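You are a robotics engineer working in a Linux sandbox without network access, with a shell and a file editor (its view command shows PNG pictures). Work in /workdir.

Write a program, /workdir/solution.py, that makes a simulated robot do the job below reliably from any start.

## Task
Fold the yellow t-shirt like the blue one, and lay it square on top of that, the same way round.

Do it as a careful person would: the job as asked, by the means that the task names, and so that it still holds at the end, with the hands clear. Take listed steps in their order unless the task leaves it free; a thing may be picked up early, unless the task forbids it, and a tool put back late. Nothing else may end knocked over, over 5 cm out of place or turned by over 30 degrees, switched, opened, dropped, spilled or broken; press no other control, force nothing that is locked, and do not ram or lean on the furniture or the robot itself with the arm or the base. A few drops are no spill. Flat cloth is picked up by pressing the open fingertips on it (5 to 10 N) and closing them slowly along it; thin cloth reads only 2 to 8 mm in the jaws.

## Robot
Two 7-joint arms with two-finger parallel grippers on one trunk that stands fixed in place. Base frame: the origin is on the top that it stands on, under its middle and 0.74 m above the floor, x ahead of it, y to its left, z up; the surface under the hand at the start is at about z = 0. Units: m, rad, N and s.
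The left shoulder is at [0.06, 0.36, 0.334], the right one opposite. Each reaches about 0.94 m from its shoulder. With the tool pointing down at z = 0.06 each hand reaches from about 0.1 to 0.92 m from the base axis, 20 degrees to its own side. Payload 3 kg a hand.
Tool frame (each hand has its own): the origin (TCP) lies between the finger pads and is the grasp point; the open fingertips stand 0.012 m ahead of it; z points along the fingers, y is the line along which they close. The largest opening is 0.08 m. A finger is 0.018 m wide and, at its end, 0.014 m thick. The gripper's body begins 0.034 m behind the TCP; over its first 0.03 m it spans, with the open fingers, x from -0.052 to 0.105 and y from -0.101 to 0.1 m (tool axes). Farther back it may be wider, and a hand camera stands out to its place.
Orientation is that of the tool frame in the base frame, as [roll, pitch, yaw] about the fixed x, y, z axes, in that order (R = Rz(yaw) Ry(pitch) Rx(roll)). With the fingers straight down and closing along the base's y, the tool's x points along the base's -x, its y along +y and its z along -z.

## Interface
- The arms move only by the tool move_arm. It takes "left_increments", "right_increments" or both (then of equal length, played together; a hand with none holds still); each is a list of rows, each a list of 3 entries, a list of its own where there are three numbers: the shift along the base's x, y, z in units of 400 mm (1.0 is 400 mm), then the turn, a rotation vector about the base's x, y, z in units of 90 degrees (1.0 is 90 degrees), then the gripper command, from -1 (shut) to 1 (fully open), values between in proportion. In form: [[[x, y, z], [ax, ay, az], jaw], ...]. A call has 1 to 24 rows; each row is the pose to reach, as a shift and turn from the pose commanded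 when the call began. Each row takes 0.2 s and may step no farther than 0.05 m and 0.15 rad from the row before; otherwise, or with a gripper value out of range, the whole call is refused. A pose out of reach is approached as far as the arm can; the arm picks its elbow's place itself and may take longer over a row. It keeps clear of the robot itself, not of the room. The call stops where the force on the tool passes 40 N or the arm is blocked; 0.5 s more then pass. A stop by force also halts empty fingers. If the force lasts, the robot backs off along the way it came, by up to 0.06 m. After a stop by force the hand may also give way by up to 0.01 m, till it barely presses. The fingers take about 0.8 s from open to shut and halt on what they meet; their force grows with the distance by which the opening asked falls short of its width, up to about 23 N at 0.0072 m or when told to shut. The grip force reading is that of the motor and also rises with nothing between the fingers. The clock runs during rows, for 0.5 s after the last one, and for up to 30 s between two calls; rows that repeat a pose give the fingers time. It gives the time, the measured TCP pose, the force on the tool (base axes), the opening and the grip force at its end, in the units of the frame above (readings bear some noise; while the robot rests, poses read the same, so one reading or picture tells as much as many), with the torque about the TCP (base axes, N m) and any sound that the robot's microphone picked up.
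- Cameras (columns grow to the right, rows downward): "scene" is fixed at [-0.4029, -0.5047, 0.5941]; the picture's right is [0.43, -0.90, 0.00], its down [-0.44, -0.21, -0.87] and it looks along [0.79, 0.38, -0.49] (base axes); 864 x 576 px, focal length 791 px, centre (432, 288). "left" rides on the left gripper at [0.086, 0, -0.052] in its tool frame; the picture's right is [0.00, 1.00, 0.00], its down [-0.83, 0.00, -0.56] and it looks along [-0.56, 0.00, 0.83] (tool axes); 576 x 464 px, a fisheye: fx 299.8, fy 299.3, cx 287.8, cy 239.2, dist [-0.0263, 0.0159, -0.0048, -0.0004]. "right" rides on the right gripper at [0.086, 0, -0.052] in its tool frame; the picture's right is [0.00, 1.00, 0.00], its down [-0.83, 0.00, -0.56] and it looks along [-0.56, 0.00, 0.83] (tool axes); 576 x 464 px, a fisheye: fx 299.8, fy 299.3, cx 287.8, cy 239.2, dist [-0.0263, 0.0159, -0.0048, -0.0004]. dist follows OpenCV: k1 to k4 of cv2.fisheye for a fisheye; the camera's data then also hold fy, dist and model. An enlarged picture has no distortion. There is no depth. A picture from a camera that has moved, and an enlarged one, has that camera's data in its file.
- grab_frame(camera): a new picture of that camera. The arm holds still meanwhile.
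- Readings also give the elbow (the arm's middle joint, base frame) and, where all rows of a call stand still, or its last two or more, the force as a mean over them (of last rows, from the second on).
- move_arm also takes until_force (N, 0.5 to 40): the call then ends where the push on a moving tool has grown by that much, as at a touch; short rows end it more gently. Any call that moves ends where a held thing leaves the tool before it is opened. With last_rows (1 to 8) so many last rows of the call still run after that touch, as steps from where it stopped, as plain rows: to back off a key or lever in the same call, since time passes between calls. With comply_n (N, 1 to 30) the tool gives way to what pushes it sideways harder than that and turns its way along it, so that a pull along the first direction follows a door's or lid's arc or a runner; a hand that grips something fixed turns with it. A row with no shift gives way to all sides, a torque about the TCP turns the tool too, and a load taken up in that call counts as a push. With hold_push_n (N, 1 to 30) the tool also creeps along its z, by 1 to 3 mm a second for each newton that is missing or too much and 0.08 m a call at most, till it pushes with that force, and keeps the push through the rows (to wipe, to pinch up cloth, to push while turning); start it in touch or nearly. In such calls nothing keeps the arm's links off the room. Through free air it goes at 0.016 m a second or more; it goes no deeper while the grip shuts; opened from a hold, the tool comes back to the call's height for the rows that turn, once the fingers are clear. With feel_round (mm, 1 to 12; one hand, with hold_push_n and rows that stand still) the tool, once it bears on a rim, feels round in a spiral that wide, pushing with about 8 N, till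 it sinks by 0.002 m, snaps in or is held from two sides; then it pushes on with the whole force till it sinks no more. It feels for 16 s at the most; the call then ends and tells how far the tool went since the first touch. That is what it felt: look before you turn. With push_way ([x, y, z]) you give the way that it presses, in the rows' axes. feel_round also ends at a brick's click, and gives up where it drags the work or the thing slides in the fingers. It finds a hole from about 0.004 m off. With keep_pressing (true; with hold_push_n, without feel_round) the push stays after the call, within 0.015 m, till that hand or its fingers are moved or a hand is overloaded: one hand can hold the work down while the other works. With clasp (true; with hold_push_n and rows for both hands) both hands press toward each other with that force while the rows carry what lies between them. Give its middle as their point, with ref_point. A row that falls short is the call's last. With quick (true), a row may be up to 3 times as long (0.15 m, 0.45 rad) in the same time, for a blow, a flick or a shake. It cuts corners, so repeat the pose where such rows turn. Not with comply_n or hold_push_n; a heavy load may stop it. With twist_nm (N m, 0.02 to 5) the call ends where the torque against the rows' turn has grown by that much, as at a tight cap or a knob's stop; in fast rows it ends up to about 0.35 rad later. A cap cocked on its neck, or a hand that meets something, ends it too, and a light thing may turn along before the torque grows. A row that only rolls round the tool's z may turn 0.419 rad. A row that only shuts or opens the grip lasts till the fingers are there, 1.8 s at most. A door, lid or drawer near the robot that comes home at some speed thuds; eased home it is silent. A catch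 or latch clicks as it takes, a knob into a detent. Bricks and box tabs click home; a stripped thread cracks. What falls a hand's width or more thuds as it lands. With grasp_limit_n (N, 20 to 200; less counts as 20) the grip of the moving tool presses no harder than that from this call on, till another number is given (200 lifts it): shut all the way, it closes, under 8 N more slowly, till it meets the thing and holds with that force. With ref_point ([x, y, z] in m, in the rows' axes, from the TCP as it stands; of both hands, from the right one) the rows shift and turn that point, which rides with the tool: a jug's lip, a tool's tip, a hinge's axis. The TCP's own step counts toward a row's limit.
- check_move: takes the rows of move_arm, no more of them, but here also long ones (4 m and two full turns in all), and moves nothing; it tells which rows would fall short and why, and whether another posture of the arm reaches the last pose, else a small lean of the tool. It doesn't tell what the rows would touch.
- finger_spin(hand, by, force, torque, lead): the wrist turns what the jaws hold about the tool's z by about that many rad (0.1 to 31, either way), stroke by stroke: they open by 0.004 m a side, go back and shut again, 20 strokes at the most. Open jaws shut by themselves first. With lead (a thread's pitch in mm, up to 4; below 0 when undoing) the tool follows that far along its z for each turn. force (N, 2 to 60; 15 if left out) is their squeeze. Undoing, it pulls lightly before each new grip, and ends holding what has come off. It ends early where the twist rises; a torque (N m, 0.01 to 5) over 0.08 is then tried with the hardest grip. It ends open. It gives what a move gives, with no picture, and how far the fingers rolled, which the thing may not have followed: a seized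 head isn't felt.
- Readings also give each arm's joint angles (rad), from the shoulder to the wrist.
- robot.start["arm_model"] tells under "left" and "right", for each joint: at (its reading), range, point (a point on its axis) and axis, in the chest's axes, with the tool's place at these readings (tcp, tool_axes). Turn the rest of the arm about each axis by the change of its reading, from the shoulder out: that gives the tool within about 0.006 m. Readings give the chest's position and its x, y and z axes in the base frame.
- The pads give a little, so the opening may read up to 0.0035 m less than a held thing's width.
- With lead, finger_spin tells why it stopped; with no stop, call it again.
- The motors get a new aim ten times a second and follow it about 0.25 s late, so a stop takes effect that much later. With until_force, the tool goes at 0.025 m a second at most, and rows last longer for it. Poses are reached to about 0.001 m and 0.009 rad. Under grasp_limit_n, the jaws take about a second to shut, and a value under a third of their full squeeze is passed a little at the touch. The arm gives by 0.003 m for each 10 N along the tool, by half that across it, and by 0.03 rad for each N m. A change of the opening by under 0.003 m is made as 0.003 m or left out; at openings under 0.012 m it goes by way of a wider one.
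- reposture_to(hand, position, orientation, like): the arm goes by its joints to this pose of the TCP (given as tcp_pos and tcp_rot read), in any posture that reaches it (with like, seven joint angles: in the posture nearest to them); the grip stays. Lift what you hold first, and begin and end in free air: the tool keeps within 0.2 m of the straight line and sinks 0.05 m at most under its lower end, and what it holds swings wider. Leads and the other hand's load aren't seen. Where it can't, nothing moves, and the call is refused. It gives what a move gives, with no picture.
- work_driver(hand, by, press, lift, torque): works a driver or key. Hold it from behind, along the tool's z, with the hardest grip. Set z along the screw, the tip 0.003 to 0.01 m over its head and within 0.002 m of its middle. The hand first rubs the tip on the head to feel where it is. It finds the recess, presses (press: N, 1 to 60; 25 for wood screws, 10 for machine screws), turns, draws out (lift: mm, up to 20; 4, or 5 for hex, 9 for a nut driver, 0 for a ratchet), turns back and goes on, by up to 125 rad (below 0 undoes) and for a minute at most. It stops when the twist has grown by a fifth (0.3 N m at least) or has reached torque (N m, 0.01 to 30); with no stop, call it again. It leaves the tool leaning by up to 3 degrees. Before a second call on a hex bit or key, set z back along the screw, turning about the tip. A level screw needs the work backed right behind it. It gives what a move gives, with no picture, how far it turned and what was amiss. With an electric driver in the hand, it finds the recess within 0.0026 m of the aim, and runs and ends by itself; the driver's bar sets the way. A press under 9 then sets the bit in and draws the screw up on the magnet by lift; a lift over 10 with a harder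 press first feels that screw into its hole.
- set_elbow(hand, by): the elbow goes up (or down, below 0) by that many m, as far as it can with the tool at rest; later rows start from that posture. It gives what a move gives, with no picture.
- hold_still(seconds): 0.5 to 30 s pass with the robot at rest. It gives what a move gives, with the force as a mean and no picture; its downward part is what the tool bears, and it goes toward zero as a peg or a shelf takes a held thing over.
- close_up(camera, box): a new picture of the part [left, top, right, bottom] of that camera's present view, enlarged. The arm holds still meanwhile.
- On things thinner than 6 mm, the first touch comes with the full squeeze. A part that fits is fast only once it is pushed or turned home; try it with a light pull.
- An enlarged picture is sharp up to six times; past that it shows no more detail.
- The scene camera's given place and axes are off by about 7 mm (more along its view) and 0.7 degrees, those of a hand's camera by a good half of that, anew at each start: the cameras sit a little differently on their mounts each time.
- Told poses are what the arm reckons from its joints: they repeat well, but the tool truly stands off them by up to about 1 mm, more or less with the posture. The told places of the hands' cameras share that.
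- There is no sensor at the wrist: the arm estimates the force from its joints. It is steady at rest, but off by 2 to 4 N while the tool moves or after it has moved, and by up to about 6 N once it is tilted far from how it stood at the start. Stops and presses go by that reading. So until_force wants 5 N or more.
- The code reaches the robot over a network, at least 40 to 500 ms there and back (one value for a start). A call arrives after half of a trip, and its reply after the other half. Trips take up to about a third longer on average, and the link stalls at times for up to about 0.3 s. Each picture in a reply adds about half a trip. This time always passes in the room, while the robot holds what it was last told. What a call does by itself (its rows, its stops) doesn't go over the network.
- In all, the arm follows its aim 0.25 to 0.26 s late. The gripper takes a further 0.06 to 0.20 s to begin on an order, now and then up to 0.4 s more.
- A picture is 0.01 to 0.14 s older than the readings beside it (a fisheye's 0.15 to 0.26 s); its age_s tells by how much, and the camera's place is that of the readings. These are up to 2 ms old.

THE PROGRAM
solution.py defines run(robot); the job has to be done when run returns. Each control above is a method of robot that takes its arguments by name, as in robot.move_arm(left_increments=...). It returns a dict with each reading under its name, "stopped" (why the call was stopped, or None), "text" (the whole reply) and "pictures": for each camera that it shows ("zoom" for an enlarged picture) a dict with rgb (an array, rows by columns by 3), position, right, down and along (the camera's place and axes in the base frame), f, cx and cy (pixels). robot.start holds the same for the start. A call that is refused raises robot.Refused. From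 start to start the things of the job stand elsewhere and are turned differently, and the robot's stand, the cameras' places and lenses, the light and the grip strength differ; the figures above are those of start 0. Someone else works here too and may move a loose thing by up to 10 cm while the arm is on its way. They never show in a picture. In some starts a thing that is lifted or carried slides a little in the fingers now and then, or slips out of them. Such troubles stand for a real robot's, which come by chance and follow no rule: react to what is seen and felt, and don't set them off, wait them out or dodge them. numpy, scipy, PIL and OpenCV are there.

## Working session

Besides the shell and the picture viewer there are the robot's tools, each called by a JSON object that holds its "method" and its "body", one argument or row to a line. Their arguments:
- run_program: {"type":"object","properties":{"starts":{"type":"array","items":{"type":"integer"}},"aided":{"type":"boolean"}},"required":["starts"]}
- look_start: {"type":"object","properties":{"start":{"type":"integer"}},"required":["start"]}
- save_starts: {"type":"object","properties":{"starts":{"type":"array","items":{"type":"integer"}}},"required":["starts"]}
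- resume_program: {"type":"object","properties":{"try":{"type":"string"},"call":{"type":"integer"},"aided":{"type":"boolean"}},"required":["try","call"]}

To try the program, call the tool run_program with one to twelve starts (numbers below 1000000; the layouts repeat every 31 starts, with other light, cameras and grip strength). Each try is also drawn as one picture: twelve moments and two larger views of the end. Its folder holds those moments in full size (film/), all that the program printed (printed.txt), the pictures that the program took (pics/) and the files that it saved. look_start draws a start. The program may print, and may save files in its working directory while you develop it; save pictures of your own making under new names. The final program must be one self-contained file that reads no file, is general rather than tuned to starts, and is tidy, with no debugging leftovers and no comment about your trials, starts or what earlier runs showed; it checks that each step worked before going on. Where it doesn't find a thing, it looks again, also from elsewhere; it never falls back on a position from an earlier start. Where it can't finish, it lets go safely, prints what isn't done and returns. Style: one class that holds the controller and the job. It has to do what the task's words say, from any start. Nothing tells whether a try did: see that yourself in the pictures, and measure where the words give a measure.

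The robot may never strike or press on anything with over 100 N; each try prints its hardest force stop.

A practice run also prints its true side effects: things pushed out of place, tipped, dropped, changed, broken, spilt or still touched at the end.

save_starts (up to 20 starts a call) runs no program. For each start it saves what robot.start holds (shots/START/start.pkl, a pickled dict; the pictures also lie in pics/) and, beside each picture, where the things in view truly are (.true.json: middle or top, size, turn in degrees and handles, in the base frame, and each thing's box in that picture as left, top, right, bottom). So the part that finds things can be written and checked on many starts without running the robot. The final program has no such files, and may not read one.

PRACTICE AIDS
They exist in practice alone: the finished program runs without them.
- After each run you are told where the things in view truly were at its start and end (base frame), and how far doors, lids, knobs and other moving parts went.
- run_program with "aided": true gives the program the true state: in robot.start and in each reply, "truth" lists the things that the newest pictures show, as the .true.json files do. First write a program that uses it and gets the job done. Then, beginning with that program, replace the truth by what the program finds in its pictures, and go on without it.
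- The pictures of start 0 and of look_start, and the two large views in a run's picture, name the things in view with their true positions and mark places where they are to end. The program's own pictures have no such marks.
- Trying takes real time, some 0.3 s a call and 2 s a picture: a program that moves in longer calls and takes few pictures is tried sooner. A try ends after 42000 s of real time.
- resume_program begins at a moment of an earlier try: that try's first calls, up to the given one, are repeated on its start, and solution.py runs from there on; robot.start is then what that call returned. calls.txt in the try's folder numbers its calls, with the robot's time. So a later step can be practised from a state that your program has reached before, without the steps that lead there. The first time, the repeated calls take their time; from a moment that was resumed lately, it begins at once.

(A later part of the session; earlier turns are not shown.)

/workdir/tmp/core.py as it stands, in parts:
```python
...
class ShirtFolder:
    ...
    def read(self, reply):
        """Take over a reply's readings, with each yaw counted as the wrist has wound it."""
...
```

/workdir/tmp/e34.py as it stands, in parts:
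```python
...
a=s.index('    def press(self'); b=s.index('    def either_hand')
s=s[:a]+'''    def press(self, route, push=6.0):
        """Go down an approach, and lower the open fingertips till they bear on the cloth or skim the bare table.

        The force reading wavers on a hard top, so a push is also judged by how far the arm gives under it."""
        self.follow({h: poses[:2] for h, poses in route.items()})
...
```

View /workdir/tmp/a.png

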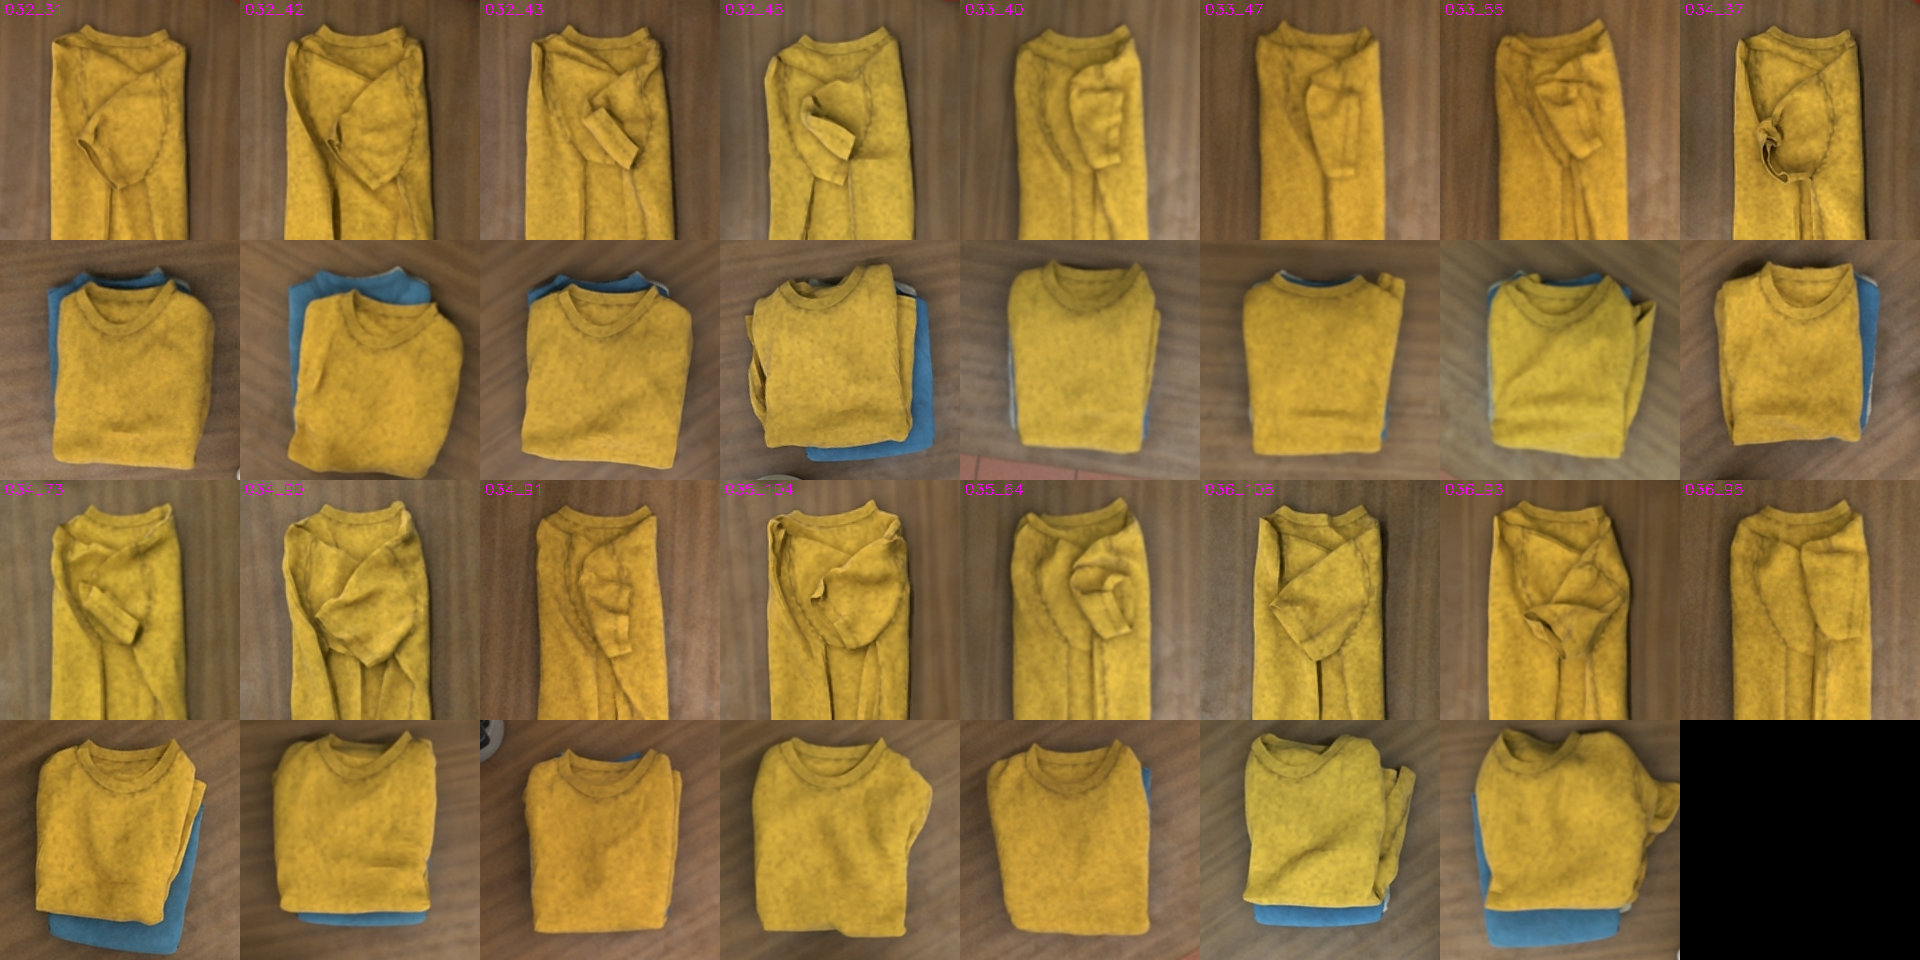

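```bash
cd /workdir; for r in 024_start3 024_start13 024_start12 025_start5; do echo == $r; ls runs/$r | tr '\n' ' '; echo; grep -E "half|packet|carry|pinched|square|check|TROUBLE|folding|<left>|<right>" runs/$r/log.txt | tail -22 | sed 's/q=\[[^]]*\]//g' | cut -c1-260; done; grep -n "hang / 2" tmp/src_031/40_job.py tmp/src_033/40_job.py tmp/src_034/40_job.py runs/032_start31/solution.py runs/034_start90/solution.py | grep -v arctan
```

```text
== 024_start3
calls.txt film.png log.txt printed.txt solution.py v01_tip.png v02_tip.png v03_slanting.png v04_lie.png v05_grips.png v06_lie.png v07_grips.png v08_lie.png v09_fold.png v10_strip.png v11_strip.png v12_strip.png v13_half.png v14_hem.png v15_hem.png v16_packet.png v17_packet.png v18_carry.png v19_packet.png 
 260.3  1783 <right> cross -0.044 [[0.271, -0.161, 0.008], [0.375, -0.171, 0.01], [0.429, -0.525, 0.01], [0.35, -0.507, 0.006]] neck [0.326, -0.585, 0.002] open 0.55 top 0.031 
 272.9  1852 pinched l:[0.38  0.34  0.521 0.005 0.353 0.004] F[0.1, -0.1, -0.2] w=0.078  r:[ 0.42  -0.516  0.018  1.562 -0.     0.004] F[1.2, 0.5, 3.9] w=0.0012 
 287.8  1953 <right> cross -0.044 [[0.271, -0.161, 0.008], [0.375, -0.171, 0.01], [0.421, -0.513, 0.026], [0.351, -0.507, 0.007]] neck [0.327, -0.585, 0.002] open 0.55 top 0.036 
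 300.7  2001 pinched l:[0.38  0.34  0.521 0.005 0.353 0.004] F[-0.2, 0.4, -0.7] w=0.078  r:[ 0.424 -0.496  0.018 -1.58  -0.006 -0.002] F[2.6, 0.3, 6.4] w=0.003 
 309.0  2035 <right> cross -0.044 [[0.271, -0.161, 0.008], [0.377, -0.172, 0.01], [0.389, -0.518, 0.031], [0.351, -0.507, 0.009]] neck [0.326, -0.585, 0.002] open 0.55 top 0.039 
 309.0  2036 half up=False landing=[ 0.319 -0.545] radius=0.182
 329.3  2087 pinched l:[ 0.251 -0.178  0.02  -3.095  0.412  0.11 ] F[-1.4, 0.4, -0.7] w=0.0032  r:[ 0.4   -0.18   0.021  2.994 -0.44   0.103] F[1.8, -1.5, 3.7] w=0.003 
 333.7  2118 <left> cross -0.025 [[0.269, -0.089, 0.174], [0.379, -0.096, 0.178], [0.383, -0.251, 0.032], [0.343, -0.24, 0.009]] neck [0.316, -0.317, 0.002] open 0.34 top 0.185 
 348.9  2178 <left> cross -0.003 [[0.252, -0.288, 0.012], [0.36, -0.291, 0.012], [0.373, -0.258, 0.017], [0.343, -0.239, 0.005]] neck [0.317, -0.315, 0.002] open 0.3 top 0.039 
 355.1  2186 packet box=[ 0.313 -0.203 -1.637  0.216  0.201] front=0.165 offset=[0.018 0.018] over=0.009 fill=1.006
 374.0  2270 <right> cross -0.003 [[0.442, -0.228, 0.012], [0.445, -0.118, 0.013], [0.414, -0.105, 0.017], [0.393, -0.135, 0.005]] neck [0.469, -0.164, 0.002] open 0.3 top 0.039 
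 374.0  2271 packet box=[ 0.36  -0.162 -0.094  0.215  0.201] front=0.243 offset=[ 0.002 -0.001] over=0.011 fill=1.006
 374.0  2271 carry length=0.224 hang=0.169 turn=0.04 gaps=[0.052 0.05 ]
 393.4  2379 pinched l:[ 0.434 -0.094  0.02  -1.658 -0.04  -0.102] F[2.6, -0.1, 11.1] w=0.0084  r:[ 0.418 -0.246  0.022  1.482 -0.316  0.103] F[1.1, 1.2, 6.7] w=0.0067 
 393.4  2379 folding off=[0. 0.] pile=[0.337 0.113 3.088 0.206 0.17 ] end=[-1.635  0.04  -0.296  1.517 -0.055  0.   ]
 397.9  2423 <left> cross -0.002 [[0.44, 0.049, 0.26], [0.442, 0.161, 0.265], [0.438, 0.167, 0.228], [0.443, 0.12, 0.176]] neck [0.455, 0.115, 0.258] open 0.09 top 0.279 
 397.9  2426 <right> cross -0.002 [[0.44, 0.049, 0.26], [0.442, 0.16, 0.265], [0.438, 0.167, 0.228], [0.442, 0.12, 0.176]] neck [0.455, 0.115, 0.257] open 0.09 top 0.279 
 401.1  2453 <left> cross -0.002 [[0.346, 0.054, 0.148], [0.35, 0.164, 0.156], [0.345, 0.171, 0.115], [0.366, 0.125, 0.072]] neck [0.362, 0.119, 0.147] open 0.18 top 0.167 
 401.1  2456 <right> cross -0.001 [[0.347, 0.054, 0.148], [0.35, 0.164, 0.156], [0.345, 0.171, 0.115], [0.366, 0.125, 0.072]] neck [0.362, 0.119, 0.147] open 0.18 top 0.167 
 415.5  2569 <left> cross 0.001 [[0.243, 0.064, 0.047], [0.245, 0.168, 0.053], [0.293, 0.174, 0.053], [0.339, 0.13, 0.048]] neck [0.239, 0.124, 0.049] open 0.27 top 0.083 
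 415.5  2570 packet box=[0.329 0.106 3.088 0.197 0.201] front=0.892 offset=[0.002 0.009] over=0.004 fill=1.011
 415.5  2570 square shift=[0.007 0.007] turn=-0.001
== 024_start13
calls.txt film.png log.txt printed.txt solution.py v01_tip.png v02_tip.png v03_slanting.png v04_lie.png v05_grips.png v06_lie.png v07_grips.png v08_lie.png v09_fold.png v10_strip.png v11_half.png v12_hem.png v13_hem.png v14_packet.png v15_packet.png v16_carry.png v17_packet.png 
 201.8  1550 pinched l:[ 0.492  0.432  0.015  1.545 -0.009 -0.006] F[0.7, 0.5, 5.7] w=0.0047  r:[ 0.449  0.064  0.015  1.438 -0.009  0.001] F[-0.5, 2.4, 3.8] w=0.0047 
 219.4  1678 <left> cross -0.084 [[0.331, 0.452, 0.006], [0.53, 0.419, 0.002], [0.553, 0.1, 0.001], [0.359, 0.11, 0.01]] neck [0.329, 0.032, 0.002] open 0.76 top 0.022 
 234.8  1731 pinched l:[ 0.522  0.41   0.015  1.444 -0.009 -0.004] F[1.8, 0.1, 5.2] w=0.0027  r:[ 0.547  0.106  0.015  1.215 -0.148  0.   ] F[0.1, 1.8, 4.1] w=0.0039 
 247.7  1803 <left> cross -0.045 [[0.329, 0.456, 0.007], [0.436, 0.431, 0.01], [0.302, 0.132, 0.03], [0.36, 0.109, 0.005]] neck [0.329, 0.033, 0.002] open 0.54 top 0.03 
 247.7  1804 half up=True landing=[0.389 0.432] radius=0.186
 266.7  1845 pinched l:[ 0.402  0.05   0.021 -3.239 -0.432 -0.105] F[-1.1, 0.3, 0.5] w=0.0023  r:[ 0.256  0.075  0.021  2.924  0.478 -0.112] F[-1.4, 0.1, 1.6] w=0.0023 
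 270.0  1877 <left> cross -0.023 [[0.295, 0.291, 0.007], [0.407, 0.269, 0.01], [0.393, 0.138, 0.079], [0.319, 0.121, 0.034]] neck [0.33, 0.077, 0.178] open 0.32 top 0.185 
 270.0  1881 <right> cross -0.023 [[0.295, 0.291, 0.007], [0.407, 0.269, 0.01], [0.422, 0.108, 0.08], [0.317, 0.118, 0.033]] neck [0.33, 0.077, 0.178] open 0.32 top 0.185 
 287.6  1941 <left> cross 0.001 [[0.297, 0.294, 0.007], [0.409, 0.268, 0.009], [0.389, 0.193, 0.01], [0.303, 0.141, 0.007]] neck [0.358, 0.291, 0.013] open 0.29 top 0.047 
 294.2  1949 packet box=[0.343 0.191 1.413 0.202 0.204] front=0.893 offset=[-0.003  0.004] over=0.006 fill=1.008
 311.1  2019 <left> cross 0.001 [[0.44, 0.22, 0.007], [0.47, 0.107, 0.009], [0.394, 0.09, 0.009], [0.307, 0.145, 0.005]] neck [0.466, 0.163, 0.011] open 0.29 top 0.046 
 311.1  2020 packet box=[0.373 0.137 0.313 0.204 0.204] front=0.603 offset=[-0.003  0.005] over=0.006 fill=1.009
 311.1  2020 carry length=0.208 hang=0.156 turn=-0.439 gaps=[0.056 0.05 ]
 328.2  2089 pinched l:[ 0.403  0.234  0.022 -1.264 -0.333 -0.117] F[1.3, 1.4, 2.5] w=0.0043  r:[ 0.454  0.074  0.019  1.878 -0.049  0.109] F[-0.7, 2.6, 5.0] w=0.0062 
 328.2  2089 folding off=[0. 0.] pile=[ 0.302 -0.22  -0.126  0.204  0.168] end=[-1.697 -0.13   0.     1.468 -0.034  0.236]
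 334.7  2153 <left> cross 0.0 [[0.215, -0.149, 0.239], [0.199, -0.268, 0.249], [0.197, -0.269, 0.164], [0.211, -0.176, 0.115]] neck [0.209, -0.208, 0.27] open 0.09 top 0.274 
 334.7  2157 <right> cross 0.0 [[0.215, -0.148, 0.239], [0.199, -0.268, 0.25], [0.191, -0.268, 0.164], [0.201, -0.174, 0.114]] neck [0.209, -0.208, 0.27] open 0.11 top 0.274 
 338.2  2190 <left> cross 0.001 [[0.302, -0.16, 0.133], [0.286, -0.279, 0.148], [0.249, -0.258, 0.051], [0.215, -0.172, 0.047]] neck [0.303, -0.219, 0.164] open 0.22 top 0.168 
 338.2  2194 <right> cross 0.001 [[0.303, -0.159, 0.133], [0.286, -0.279, 0.148], [0.249, -0.258, 0.051], [0.215, -0.172, 0.047]] neck [0.303, -0.219, 0.164] open 0.22 top 0.168 
 353.1  2284 <right> cross 0.001 [[0.397, -0.164, 0.046], [0.37, -0.29, 0.051], [0.263, -0.254, 0.047], [0.241, -0.171, 0.047]] neck [0.388, -0.232, 0.049] open 0.3 top 0.084 
 353.1  2285 packet box=[ 0.292 -0.211 -0.185  0.202  0.21 ] front=0.487 offset=[-0.01   0.002] over=0.006 fill=1.014
 353.1  2285 square shift=[ 0.009 -0.009] turn=0.059
== 024_start12
calls.txt film.png log.txt printed.txt solution.py v01_tip.png v02_tip.png v03_slanting.png v04_lie.png v05_grips.png v06_lie.png v07_grips.png v08_lie.png v09_fold.png v10_strip.png v11_half.png v12_hem.png v13_hem.png v14_packet.png v15_packet.png v16_carry.png v17_packet.png 
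 192.7  1889 pinched l:[ 0.43   0.091  0.015 -1.444  0.     0.006] F[-2.8, -2.7, 6.3] w=0.0035  r:[ 0.49  -0.267  0.015 -1.589  0.143  0.006] F[0.1, -0.8, 5.8] w=0.0035 
 217.1  2002 <left> cross 0.084 [[0.521, 0.142, 0.002], [0.313, 0.099, 0.006], [0.395, -0.221, 0.011], [0.557, -0.185, 0.001]] neck [0.387, -0.29, 0.002] open 0.76 top 0.028 
 239.5  2102 pinched l:[ 0.483  0.127  0.015 -1.446  0.002  0.002] F[-1.9, -2.4, 5.1] w=0.0035  r:[ 0.498 -0.244  0.015  1.62   0.    -0.011] F[1.6, -0.2, 6.9] w=0.0047 
 259.1  2209 <left> cross -0.088 [[0.295, 0.115, 0.008], [0.504, 0.112, 0.002], [0.57, -0.195, 0.002], [0.407, -0.219, 0.009]] neck [0.383, -0.306, 0.002] open 0.76 top 0.023 
 275.5  2261 pinched l:[ 0.494  0.109  0.015 -1.498 -0.003  0.   ] F[-1.6, -1.8, 4.5] w=0.0027  r:[ 0.562 -0.203  0.017  2.159  0.299 -0.006] F[2.0, -0.3, 5.6] w=0.0047 
 288.0  2310 <right> cross -0.045 [[0.298, 0.116, 0.008], [0.405, 0.109, 0.01], [0.358, -0.203, 0.021], [0.409, -0.219, 0.005]] neck [0.385, -0.306, 0.002] open 0.53 top 0.042 
 288.0  2311 half up=False landing=[ 0.37  -0.274] radius=0.182
 305.9  2349 pinched l:[ 0.287  0.092  0.022 -3.093  0.595  0.114] F[-4.0, -1.7, 1.2] w=0.0031  r:[ 0.44   0.095  0.021  3.053 -0.442  0.107] F[-0.2, 1.5, 1.8] w=0.0027 
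 309.9  2379 <left> cross -0.023 [[0.297, -0.097, 0.175], [0.409, -0.096, 0.175], [0.356, -0.202, 0.021], [0.409, -0.219, 0.005]] neck [0.385, -0.306, 0.002] open 0.3 top 0.192 
 324.8  2429 <left> cross -0.003 [[0.279, -0.306, 0.014], [0.402, -0.285, 0.016], [0.349, -0.21, 0.022], [0.408, -0.223, 0.005]] neck [0.388, -0.309, 0.002] open 0.29 top 0.041 
 332.1  2436 packet box=[ 0.362 -0.206 -1.585  0.207  0.2  ] front=0.173 offset=[-0.018  0.002] over=0.013 fill=1.009
 351.5  2517 <left> cross -0.003 [[0.296, 0.032, 0.012], [0.364, -0.077, 0.013], [0.411, 0.002, 0.021], [0.423, -0.058, 0.005]] neck [0.335, -0.073, 0.002] open 0.29 top 0.042 
 351.5  2517 packet box=[ 0.424 -0.001 -2.744  0.213  0.198] front=0.188 offset=[-0.015  0.005] over=0.011 fill=1.013
 351.5  2517 carry length=0.224 hang=0.172 turn=0.147 gaps=[0.058 0.05 ]
 371.6  2593 pinched l:[ 0.332  0.044  0.019 -1.163 -0.016  0.114] F[-4.4, -2.3, 9.6] w=0.0051  r:[ 0.391 -0.096  0.021  1.859 -0.099 -0.119] F[-0.2, -0.3, 6.6] w=0.0074 
 371.6  2593 folding off=[0. 0.] pile=[ 0.316 -0.506  0.545  0.204  0.169] end=[-1.001 -0.305 -0.13   2.117 -0.12   0.033]
 379.6  2677 <left> cross -0.002 [[0.187, -0.493, 0.28], [0.25, -0.605, 0.281], [0.229, -0.54, 0.184], [0.25, -0.607, 0.2]] neck [0.232, -0.599, 0.273] open 0.08 top 0.287 
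 379.6  2679 <right> cross -0.002 [[0.187, -0.493, 0.28], [0.25, -0.605, 0.281], [0.23, -0.538, 0.184], [0.251, -0.607, 0.199]] neck [0.233, -0.599, 0.273] open 0.09 top 0.287 
 383.8  2725 <left> cross -0.002 [[0.267, -0.444, 0.163], [0.332, -0.556, 0.163], [0.29, -0.506, 0.06], [0.306, -0.575, 0.083]] neck [0.314, -0.55, 0.155] open 0.18 top 0.172 
 396.5  2793 <right> cross -0.0 [[0.364, -0.388, 0.057], [0.422, -0.496, 0.056], [0.298, -0.501, 0.047], [0.339, -0.555, 0.059]] neck [0.416, -0.487, 0.061] open 0.27 top 0.083 
 396.5  2793 packet box=[ 0.322 -0.503  0.577  0.2    0.192] front=0.276 offset=[-0.006 -0.005] over=0.012 fill=1.016
 396.5  2793 square shift=[-0.005 -0.003] turn=-0.032
== 025_start5
calls.txt film.png log.txt printed.txt solution.py v01_tip.png v02_tip.png v03_slanting.png v04_lie.png v05_grips.png v06_lie.png v07_grips.png v08_lie.png v09_fold.png v10_strip.png v11_half.png v12_hem.png v13_hem.png v14_packet.png v15_packet.png v16_carry.png v17_packet.png v18_packet.png 
 217.3  1474 pinched l:[ 0.456 -0.194  0.015 -1.63  -0.007  0.002] F[2.1, 1.3, 5.9] w=0.0028  r:[ 0.476 -0.531  0.014  1.516  0.    -0.009] F[1.1, -2.2, 8.4] w=0.0043 
 231.6  1558 <right> cross -0.024 [[0.31, -0.161, 0.008], [0.367, -0.17, 0.017], [0.342, -0.528, 0.018], [0.357, -0.518, 0.005]] neck [0.299, -0.585, 0.002] open 0.49 top 0.027 rect  
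 231.6  1559 half up=False landing=[ 0.291 -0.541] radius=0.173
 252.1  1634 pinched l:[ 0.265 -0.188  0.017 -0.102 -0.091 -0.051] F[-0.9, 3.2, 4.8] w=0.0042  r:[ 0.394 -0.202  0.018  2.95  -0.389  0.051] F[-1.2, -0.2, 3.2] w=0.0061 
 257.0  1686 <left> cross -0.013 [[0.313, -0.061, 0.188], [0.382, -0.067, 0.178], [0.378, -0.2, 0.018], [0.392, -0.19, 0.005]] neck [0.334, -0.257, 0.002] open 0.28 top 0.191 rect [[0.438, -0.036], [0.266, -0.017], [0.253, -0.237], [0.383, -0.279]] 
 275.9  1772 <left> cross -0.001 [[0.294, -0.237, 0.014], [0.361, -0.245, 0.009], [0.376, -0.202, 0.012], [0.391, -0.19, 0.005]] neck [0.332, -0.257, 0.002] open 0.27 top 0.038 rect  
 280.5  1779 packet box=[ 0.336 -0.151 -1.728  0.213  0.176] front=0.35 offset=[ 0.019 -0.017] over=0.01 fill=1.013
 297.7  1880 <right> cross -0.001 [[0.436, -0.155, 0.012], [0.443, -0.088, 0.008], [0.402, -0.072, 0.012], [0.391, -0.056, 0.005]] neck [0.456, -0.117, 0.002] open 0.27 top 0.035 rect  
 297.7  1881 packet box=[ 0.348 -0.115 -0.173  0.214  0.175] front=0.307 offset=[0.001 0.018] over=0.01 fill=1.014
 297.7  1881 carry length=0.222 hang=0.162 turn=0.031 gaps=[0.07  0.058]
 315.7  2022 pinched l:[ 0.422 -0.064  0.021 -1.732 -0.123 -0.081] F[1.8, 0.5, 9.7] w=0.0083  r:[ 0.399 -0.187  0.021  1.4   -0.407  0.102] F[0.5, -0.3, 11.0] w=0.008 
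 315.7  2022 folding off=[0. 0.] pile=[0.313 0.237 3.    0.204 0.169] end=[-1.82  -0.272 -0.513  1.429 -0.18  -0.009]
 321.2  2104 <left> cross -0.0 [[0.428, 0.199, 0.259], [0.432, 0.259, 0.266], [0.423, 0.273, 0.224], [0.43, 0.284, 0.206]] neck [0.434, 0.233, 0.25] open 0.07 top 0.275 rect [[0.442, 0.306], [0.398, 0.309], [0.388, 0.135], [0.427, 0.136]] 
 321.2  2106 <right> cross -0.0 [[0.428, 0.199, 0.259], [0.432, 0.259, 0.266], [0.423, 0.273, 0.224], [0.429, 0.284, 0.206]] neck [0.434, 0.233, 0.25] open 0.07 top 0.275 rect [[0.442, 0.306], [0.397, 0.31], [0.386, 0.135], [0.426, 0.137]] 
 323.8  2143 <left> cross -0.0 [[0.329, 0.213, 0.149], [0.335, 0.272, 0.156], [0.319, 0.287, 0.113], [0.331, 0.297, 0.097]] neck [0.335, 0.248, 0.139] open 0.16 top 0.163 rect [[0.423, 0.305], [0.322, 0.33], [0.296, 0.15], [0.414, 0.136]] 
 323.8  2145 <right> cross -0.0 [[0.329, 0.213, 0.149], [0.335, 0.272, 0.156], [0.318, 0.287, 0.113], [0.33, 0.297, 0.096]] neck [0.335, 0.247, 0.139] open 0.16 top 0.164 rect [[0.423, 0.305], [0.322, 0.329], [0.297, 0.15], [0.414, 0.136]] 
 339.1  2311 <left> cross -0.001 [[0.203, 0.229, 0.056], [0.206, 0.286, 0.057], [0.259, 0.291, 0.051], [0.277, 0.299, 0.06]] neck [0.216, 0.261, 0.071] open 0.25 top 0.086 rect [[0.401, 0.311], [0.206, 0.336], [0.189, 0.168], [0.385, 0.138]] 
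 339.1  2312 packet box=[0.292 0.243 3.025 0.199 0.179] front=0.629 offset=[-0.006  0.002] over=0.004 fill=1.013
 339.1  2312 square shift=[ 0.021 -0.006] turn=-0.025
 353.6  2409 <left> cross -0.0 [[0.22, 0.229, 0.052], [0.226, 0.28, 0.054], [0.282, 0.286, 0.051], [0.301, 0.293, 0.062]] neck [0.225, 0.257, 0.063] open 0.26 top 0.082 rect [[0.419, 0.303], [0.222, 0.335], [0.201, 0.168], [0.403, 0.131]] 
 353.6  2409 packet box=[0.309 0.238 3.003 0.202 0.182] front=0.494 offset=[ 0.009 -0.008] over=0.003 fill=1.008
 353.6  2409 square shift=[ 0.004 -0.002] turn=-0.003
tmp/src_031/40_job.py:381:        end = self.pile.middle - (hang / 2 - 0.001) * ahead
tmp/src_033/40_job.py:331:        ends = self.placed(self.pile.middle, final, (0.004 - hang / 2, 0)) + 0.017 * (length > 0)[:, None] * along(final).T
tmp/src_034/40_job.py:340:        ends = self.placed(self.pile.middle, final, (0.004 - hang / 2, 0)) + 0.017 * (length > 0)[:, None] * along(final).T
runs/032_start31/solution.py:1198:        end = self.pile.middle - (hang / 2 - 0.001) * ahead
runs/034_start90/solution.py:1194:        ends = self.placed(self.pile.middle, final, (0.004 - hang / 2, 0)) + 0.017 * (length > 0)[:, None] * along(final).T
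```

```bash
cd /workdir; python - <<'E'
import cv2,numpy as np
ims=[]
for r,fs in (('024_start3',('v17_packet','v19_packet')),('024_start13',('v15_packet','v17_packet')),('024_start12',('v15_packet','v17_packet')),('025_start5',('v15_packet','v17_packet'))):
    col=[]
    for f in fs:
        im=cv2.imread(f'runs/{r}/{f}.png'); h=cv2.cvtColor(im,cv2.COLOR_BGR2HSV)
        m=(h[...,0]>15)&(h[...,0]<35)&(h[...,1]>170)&(h[...,2]>110); ys,xs=np.nonzero(m); cy,cx=int(np.median(ys)),int(np.median(xs))
        im=np.pad(im,((80,80),(80,80),(0,0)))[cy:cy+160,cx:cx+160]; im=cv2.resize(im,None,fx=2.4,fy=2.4,interpolation=cv2.INTER_CUBIC); cv2.putText(im,r,(4,14),0,.5,(255,0,255),1); col.append(im)
    ims.append(np.vstack(col))
cv2.imwrite('tmp/a.png',np.hstack(ims))
E
```

```text
(no output)
```

View /workdir/tmp/a.png

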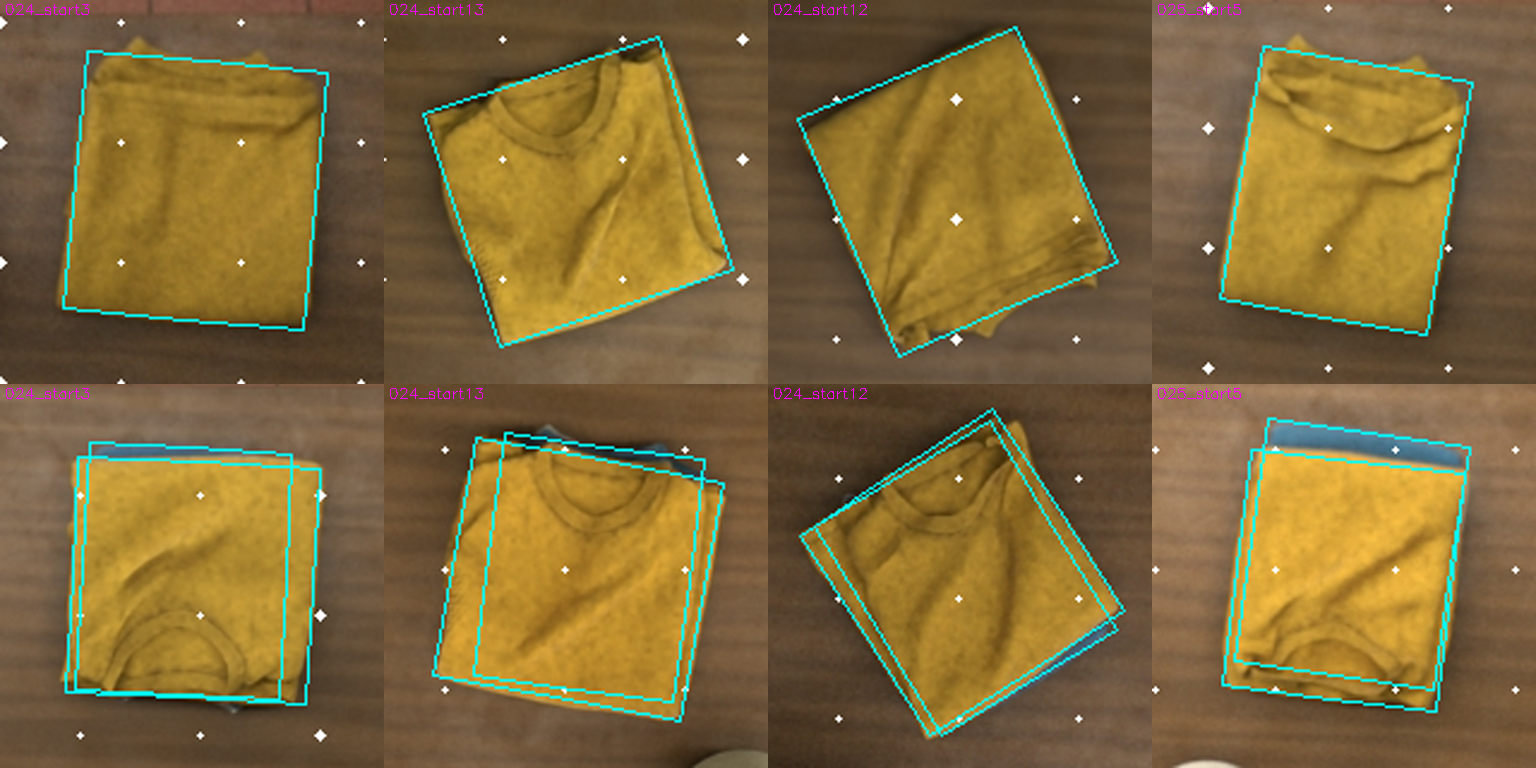

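```bash
cd /workdir; cat > dev/corners.py <<'E'
"""true hem corners in the frame of strip / packet / pile (ahead of middle, toward far side)"""
import sys,re,ast,numpy as np
np.set_printoptions(precision=3,suppress=True,linewidth=200)
for r in sys.argv[1:]:
    L=open(f"/workdir/runs/{r.replace('_','_start')}/log.txt").read().splitlines(); c=None; out=[]; flip=1; hang=False
    for l in L:
        if m:=re.search(r'cross \S+ (\[\[.*?\]\]) neck (\[.*?\])',l):
            c=np.array(ast.literal_eval(m[1])); n=np.array(ast.literal_eval(m[2]))
            if hang==1 and c[0,2]>.02:
                a=pile[2]; A=np.array([[np.cos(a),np.sin(a)],[np.sin(a)*flip,-np.cos(a)*flip]])
                out.append('hang '+' '.join(str(np.r_[A@(p[:2]-n[:2]),p[2]-n[2]]) for p in c[order])); hang=2
        if m:=re.search(r'folding.*pile=\[([^]]*)\]',l): pile=np.array(m[1].split(),float); hang=1
        m=re.search(r'(strip|packet) box=\[([^]]*)\]',l); s=' square ' in l and hang in (1,2)
        if (m and not hang or s) and c is not None:
            b=pile if s else np.array(m[2].split(),float)
            if not s and m[1]=='strip': flip=np.sign(b[2]); out=[]
            f=-flip if s else flip
            A=np.array([[np.cos(b[2]),np.sin(b[2])],[-np.sin(b[2])*f,np.cos(b[2])*f]]); q=(c[:,:2]-(n[:2] if s else b[:2]))@A.T
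            if not s and m[1]=='strip': order=np.argsort(-q[:2,1])
            if s: hang=3
            if s or not any(o.startswith('pack') for o in out): out.append(('pile' if s else m[1])+' '+' '.join(str(p) for p in q[order]))
    print(r,' | '.join(out))
E
python dev/corners.py 032_31 032_42 032_43 032_45 033_40 033_47 033_55 034_37 034_73 034_90 034_91 035_104 035_64 036_105 036_93 036_95 036_99
```

```text
032_31 strip [-0.204  0.025] [-0.218 -0.041] | packet [0.106 0.024] [ 0.108 -0.047] | hang [-0.012  0.054 -0.001] [-0.057 -0.06  -0.003] | pile [-0.011  0.028] [-0.026 -0.093]
032_42 strip [-0.197  0.06 ] [-0.208 -0.055] | packet [0.101 0.067] [ 0.104 -0.053] | hang [0.042 0.066 0.011] [-0.088 -0.005  0.011] | pile [-0.011  0.083] [-0.049 -0.074]
032_43 strip [-0.205  0.027] [-0.206 -0.04 ] | packet [0.111 0.039] [ 0.099 -0.036] | hang [-0.021  0.056 -0.002] [-0.034 -0.078  0.004] | pile [-0.004  0.033] [-0.031 -0.093]
032_45 strip [-0.205  0.088] [-0.197 -0.003] | packet [0.106 0.082] [ 0.083 -0.013] | hang [-0.045  0.083  0.024] [-0.035 -0.091  0.023] | pile [-0.037  0.097] [-0.009 -0.08 ]
033_40 strip [-0.201  0.032] [-0.205 -0.03 ] | packet [0.107 0.029] [ 0.106 -0.045] | hang [-0.048  0.051  0.012] [-0.039 -0.051  0.022] | pile [-0.024  0.056] [-0.044 -0.054]
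033_47 strip [-0.202  0.008] [-0.214 -0.013] | packet [0.088 0.02 ] [ 0.109 -0.025] | hang [-0.025  0.03  -0.006] [-0.025 -0.08  -0.022] | pile [-0.016  0.032] [ 0.012 -0.094]
033_55 strip [-0.217  0.015] [-0.212 -0.052] | packet [0.107 0.018] [ 0.103 -0.058] | hang [-0.024  0.035 -0.018] [-0.032 -0.096 -0.003] | pile [0.017 0.035] [-0.036 -0.102]
034_37 strip [-0.201  0.031] [-0.215 -0.015] | packet [0.093 0.047] [ 0.105 -0.015] | hang [-0.023  0.05   0.016] [-0.018 -0.025 -0.008] | pile [-0.02   0.081] [ 0.    -0.014]
034_73 strip [-0.204  0.042] [-0.199 -0.016] | packet [0.112 0.046] [ 0.08  -0.062] | hang [-0.063 -0.009 -0.002] [-0.034 -0.077  0.003] | pile [-0.004  0.049] [-0.028 -0.053]
034_90 strip [-0.205  0.05 ] [-0.203 -0.04 ] | packet [0.091 0.053] [ 0.099 -0.045] | hang [-0.079  0.018  0.025] [ 0.012 -0.079  0.017] | pile [-0.031  0.093] [-0.022 -0.046]
034_91 strip [-0.204  0.032] [-0.211 -0.023] | packet [0.099 0.023] [ 0.107 -0.039] | hang [-0.037  0.06   0.008] [-0.035 -0.048 -0.002] | pile [-0.019  0.065] [-0.014 -0.063]
035_104 strip [-0.207  0.036] [-0.198 -0.036] | packet [0.096 0.04 ] [ 0.088 -0.037] | hang [-0.021  0.035  0.022] [-0.058 -0.1    0.03 ] | pile [-0.039  0.045] [-0.08 -0.08]
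035_64 strip [-0.204  0.027] [-0.197 -0.016] | packet [0.111 0.015] [ 0.08 -0.04] | hang [-0.046  0.071  0.003] [-0.017 -0.042  0.031] | pile [-0.022  0.091] [-0.057 -0.055]
036_105 strip [-0.213  0.024] [-0.219 -0.042] | packet [0.097 0.027] [ 0.106 -0.047] | hang [-0.029  0.061  0.002] [-0.036 -0.096  0.011] | pile [-0.003  0.036] [-0.039 -0.134]
036_93 strip [-0.193  0.023] [-0.21  -0.022] | packet [0.088 0.034] [ 0.096 -0.033] | hang [-0.027  0.049  0.029] [-0.113 -0.082  0.014] | pile [-0.026  0.012] [-0.053 -0.17 ]
036_95 strip [-0.213  0.036] [-0.208 -0.013] | packet [0.114 0.035] [ 0.086 -0.019] | hang [-0.022  0.024  0.003] [-0.02  -0.052  0.02 ]
036_99 strip [-0.2    0.034] [-0.213 -0.061] | packet [0.1   0.035] [ 0.09  -0.064]
```

```bash
cd /workdir; for r in 032_start31 032_start42 032_start43 032_start45 033_start40 033_start47 033_start55 034_start37 034_start73 034_start90 034_start91 035_start104 035_start64 036_start105 036_start93 036_start95; do python - $r <<'E'
import sys,re,numpy as np
L=open(f'/workdir/runs/{sys.argv[1]}/log.txt').read().split(' folding ')[0]
def w(l): return [(np.round(np.array(p.split(),float)[[0,2,4]],3).tolist(),x) for p,x in re.findall(r'[lr]:\[([^]]*)\] F\[[^]]*\] w=(\S+)',l)]
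P=[l for l in L.split(' half ')[-1].splitlines() if 'pinched' in l]
print(sys.argv[1],'half near,far',[x for _,x in sorted(w(P[0]))],'carry',*[sorted(w(p)) for p in P[1:]], re.findall(r'gaps=\[[^]]*\]',L)[-1])
E
done; cat src/25_shirt.py | sed -n 1,140p
```

```text
032_start31 half near,far ['0.004', '0.004'] carry [([0.277, 0.018, 0.004], '0.0067'), ([0.42, 0.023, -0.44], '0.009')] gaps=[0.038 0.036]
032_start42 half near,far ['0.0038', '0.0032'] carry [([0.302, 0.02, -0.016], '0.007'), ([0.453, 0.019, -0.401], '0.0077')] gaps=[0.043 0.036]
032_start43 half near,far ['0.0043', '0.0033'] carry [([0.292, 0.019, 0.044], '0.0069'), ([0.448, 0.021, -0.401], '0.0073')] gaps=[0.04  0.036]
032_start45 half near,far ['0.0029', '0.002'] carry [([0.29, 0.019, 0.009], '0.0075'), ([0.45, 0.019, -0.496], '0.0064')] gaps=[0.047 0.036]
033_start40 half near,far ['0.0029', '0.0032'] carry [([0.285, 0.02, -0.166], '0.0061'), ([0.415, 0.019, 0.7], '0.0078')] gaps=[0.036 0.04 ]
033_start47 half near,far ['0.0039', '0.0034'] carry [([0.256, 0.019, -0.016], '0.008'), ([0.384, 0.021, -0.517], '0.0081')] gaps=[0.036 0.036]
033_start55 half near,far ['0.003', '0.004'] carry [([0.25, 0.019, 0.056], '0.0076'), ([0.388, 0.02, -0.464], '0.0086')] gaps=[0.036 0.04 ]
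034_start37 half near,far ['0.0036', '0.0036'] carry [([0.288, 0.021, -0.297], '0.0073'), ([0.425, 0.019, -0.18], '0.0066')] gaps=[0.037 0.036]
034_start73 half near,far ['0.0034', '0.0021'] carry [([0.304, 0.019, -0.051], '0.007'), ([0.448, 0.019, -0.385], '0.0029')] [([0.303, 0.019, -0.164], '0.007'), ([0.443, 0.019, -0.3], '0.0038')] gaps=[0.037 0.036]
034_start90 half near,far ['0.0024', '0.0024'] carry [([0.265, 0.018, 0.01], '0.0073'), ([0.426, 0.02, 0.448], '0.007')] gaps=[0.036 0.046]
034_start91 half near,far ['0.0033', '0.0043'] carry [([0.269, 0.023, 0.037], '0.0068'), ([0.404, 0.022, -0.475], '0.0073')] gaps=[0.037 0.036]
035_start104 half near,far ['0.0036', '0.0026'] carry [([0.278, 0.019, -0.001], '0.0073'), ([0.433, 0.02, -0.393], '0.0066')] gaps=[0.036 0.041]
035_start64 half near,far ['0.0035', '0.0032'] carry [([0.253, 0.021, 0.618], '0.003'), ([0.395, 0.022, -0.4], '0.0072')] [([0.252, 0.019, -0.087], '0.005'), ([0.396, 0.02, -0.475], '0.0068')] gaps=[0.036 0.042]
036_start105 half near,far ['0.003', '0.004'] carry [([0.287, 0.019, -0.152], '0.0067'), ([0.431, 0.02, -0.314], '0.0043')] gaps=[0.036 0.044]
036_start93 half near,far ['0.0035', '0.0021'] carry [([0.282, 0.018, 0.012], '0.0066'), ([0.434, 0.019, -0.431], '0.0028')] [([0.282, 0.018, 0.047], '0.0059'), ([0.433, 0.019, -0.454], '0.0046')] gaps=[0.036 0.038]
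036_start95 half near,far ['0.0036', '0.0026'] carry [([0.272, 0.02, -0.03], '0.0076'), ([0.41, 0.02, -0.359], '0.0079')] gaps=[0.036 0.047]

    # ----------------------------------------------------------- reading shapes

    @staticmethod
    def outline(mask):
        """The points round a patch, in order and about 4 mm apart."""
        contour = max(cv2.findContours(mask.astype(np.uint8), cv2.RETR_EXTERNAL, cv2.CHAIN_APPROX_NONE)[0], key=len)
        return MAP[contour[::2, 0, 1], contour[::2, 0, 0]]

    @staticmethod
    def tip_of(mask, way):
        """The point of a patch that lies farthest along a way, and the way in which the patch points there."""
        points = MAP[mask]
        tip = points[np.argmax(points @ way)]
        return tip, unit(tip - points[np.linalg.norm(points - tip, axis=1) < 0.05].mean(0))

    @staticmethod
    def end_of(points, way):
        """Where two lines just inside a patch's sides, the left one first, leave its end that lies along a way."""
        axes = axes_of(heading(way))
        depth, side = (points @ axes).T
        lines = np.percentile(side[np.abs(depth - np.percentile(depth, 99.5) + 0.055) < 0.015], [99, 1]) + [-0.015, 0.015]
        return np.array([axes @ [depth[np.abs(side - line) < 0.006].max(), line] for line in lines])

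    @staticmethod
    def distances(points, corners):
        """From each point to the nearest side of a polygon."""
        sides = np.roll(corners, -1, 0) - corners
        offsets = points[:, None] - corners
        share = np.clip((offsets * sides).sum(2) / ((sides * sides).sum(1) + 1e-12), 0, 1)
        return np.linalg.norm(offsets - share[..., None] * sides, axis=2).min(1)

    @staticmethod
    def far_sleeve(far_pit, swing, sleeve):
        """The outline, as depth and side, from the far armpit round the sleeve and along the collar."""
        shoulder, armpit = SHOULDER_SEAM + [0, far_pit - ARMPIT[1]], np.array([ARMPIT[0], far_pit])
        cuff = [root + sleeve * axes_of(swing) @ edge for root, edge in zip((armpit, shoulder), SLEEVE_EDGES)]
        return [armpit, *cuff, shoulder, *COLLAR]

    def fit_outline(self, mask, outline, guesses, leeway):
        """The outline(*shape), lying across in front of the robot with its neck either way, that best matches a patch.

        Each guess is a usual shape and how far it lies turned."""
        rim, leeway = self.outline(mask)[::2], np.array(leeway)
        outside = ndimage.distance_transform_edt(~mask) * CELL
        model = outline(*guesses[0][0])
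        counts = np.ceil(np.linalg.norm(np.roll(model, -1, 0) - model, axis=1) / 0.03).astype(int)

        def frame(angle, side):
            return axes_of(angle).T * [[1], [side]]

        def placed(values, side):
            corners = values[:2] + outline(*values[3:]) @ frame(values[2], side)
            return corners, self.spread(np.vstack([corners, corners[:1]]), counts)

        def misses(values, side, usual):
            corners, marks = placed(values, side)
            back = ndimage.map_coordinates(outside, ((marks - MAP[0, 0]) / CELL).T, order=1, mode="nearest")
            strain = (values[3:] - usual) / leeway
            return np.r_[self.distances(rim, corners), back, 0.005 * strain * (1 + strain ** 2)]

        fits = []
        for (usual, slant), side, turn, shift in product(guesses, (1, -1), (-0.25, 0.0, 0.25), (0.0, 0.02)):
            start = np.r_[0, 0, turn - side * (np.pi / 2 + slant), usual]
            start[:2] = rim.mean(0) - placed(start, side)[1].mean(0) + [shift, 0]
            fits.append((least_squares(misses, start, args=(side, usual), loss="soft_l1", f_scale=0.003, max_nfev=15,
                                       x_scale=np.r_[0.02, 0.02, 0.1, leeway]), side))
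        fit, side = min(fits, key=lambda f: f[0].cost)
        self.trace("fits", costs=np.array([1e3 * min(f.cost for f, s in fits if s == k) for k in (1, -1)]))
        return Lie(fit.x[:2], frame(fit.x[2], side), fit.x[3:], placed(fit.x, side)[0],
                   np.sqrt(np.sum(fit.fun ** 2) / len(rim)))

    def fit_slanting(self, mask):
        """The shirt lying doubled along the line from its far hem corner to its near cuff or shoulder."""
        def outline(hem_depth, hem_side, end_depth, end_side, swing, sleeve, flap_turn, flap):
            hem, end = np.array([hem_depth, hem_side]), np.array([end_depth, end_side])
            other_hem = hem + flap * along(2 * heading(end - hem) + np.pi / 2 + flap_turn)
            return np.array([hem, *self.far_sleeve(ARMPIT[1], swing, sleeve),
                             (0.036, max(0.75 * end_side, -SHOULDER_SEAM[1])), end, hem, other_hem, end])

        guesses = [((LENGTH - 0.02, ARMPIT[1] + 0.01, *end, 0.0, 1.06, 0.0, 0.28), slant)
                   for end, slant in (((0.1, -0.23), 0.87), ((0.03, -0.14), 0.65))]
        return self.fit_outline(mask, outline, guesses, (0.035, 0.03, 0.03, 0.035, 0.2, 0.12, 0.15, 0.02))

    def fit_flat(self, mask):
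        """The shirt lying flat with its near side folded in."""
        def outline(near_top, near_hem, far_pit, far_hem, near_length, far_length, swing, sleeve):
            shoulder = np.interp(near_top, (COLLAR[0, 1], SHOULDER_SEAM[1]), (COLLAR[0, 0], SHOULDER_SEAM[0]))
            return np.array([(near_length, -near_hem), (far_length, far_hem), *self.far_sleeve(far_pit, swing, sleeve),
                             (shoulder, -near_top)])

        return self.fit_outline(mask, outline, [((0.095, 0.095, ARMPIT[1], ARMPIT[1], LENGTH, LENGTH, 0.0, 0.9), 0.0)],
                                (0.03, 0.05, 0.015, 0.045, 0.03, 0.03, 0.25, 0.5))

    def neckline(self, picture, collar, frame, height, arc, leeway):
        """How clearly an arc of the deep front neckline shows, and how far off within a leeway in millimetres, at a
        collar whose depth and side run along frame's rows."""
        grid = np.stack(np.meshgrid(np.arange(-0.03, 0.13, 0.001), np.arange(-0.1, 0.1, 0.001), indexing="ij"), 2)
        image = self.sample(picture, np.dstack([collar + grid @ frame, np.full(grid.shape[:2], height)]))
        brightness = np.log(image.astype(np.float32).mean(2) + 4)
        dd, dn, nn = (ndimage.gaussian_filter(brightness, 2.0, order) for order in ((2, 0), (1, 1), (0, 2)))
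        shifts = np.array(list(product(range(-leeway, leeway + 1), repeat=2)))[:, None]
        angles = np.linspace(*arc, 40)
        scores = []
        for deep, wide in NECKLINE:
            line = np.column_stack([0.012 + (deep - 0.012) * np.cos(angles), wide * np.sin(angles)])
            d, n = (normal := np.array([wide * np.cos(angles), (deep - 0.012) * np.sin(angles)])) / np.hypot(*normal)
            cells = tuple(np.moveaxis(np.round((line - grid[0, 0]) / 0.001).astype(int) + shifts, 2, 0))
            scores.append(np.clip(d * d * dd[cells] + 2 * d * n * dn[cells] + n * n * nn[cells], -0.008, 0.008).mean(1))
        score = np.mean(scores, 0) / 0.008
        return score.max(), shifts[np.argmax(score), 0] * 0.001

    def fit_box(self, mask, collar):
        """The rectangle that best matches a folded shirt whose collar end has about that heading."""
        rim = self.outline(mask)
        angle = np.radians(cv2.minAreaRect(rim.astype(np.float32))[2])
        angle = collar + (angle - collar + np.pi / 4) % (np.pi / 2) - np.pi / 4
        spans = np.ptp(np.percentile(MAP[mask] @ axes_of(angle), [2, 98], axis=0), axis=0)
        fit = least_squares(lambda v: self.beyond(Box(v[:2], *v[2:]), rim), np.r_[MAP[mask].mean(0), angle, spans],
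                            loss="soft_l1", f_scale=0.003, x_scale=[1, 1, 10, 1, 1])
        return Box(fit.x[:2], *fit.x[2:])

    @staticmethod
    def bounds(mask, angle):
        """The least rectangle with that heading that holds a patch."""
        low, high = np.percentile(MAP[mask] @ axes_of(angle), [0.03, 99.97], axis=0)
        return Box(axes_of(angle) @ (low + high) / 2, angle, *(high - low))

    @staticmethod
    def beyond(box, points):
        """How far points lie outside a rectangle; below zero inside."""
        return (np.abs((points - box.middle) @ axes_of(box.heading)) - [box.length / 2, box.width / 2]).max(-1)

    @staticmethod
    def rim_of(box):
        """The corners and the sides' middles of a rectangle, in order."""
        shares = np.array([[1, 1], [0, 1], [-1, 1], [-1, 0], [-1, -1], [0, -1], [1, -1], [1, 0]]) / 2
        return box.middle + shares * [box.length, box.width] @ axes_of(box.heading).T
```

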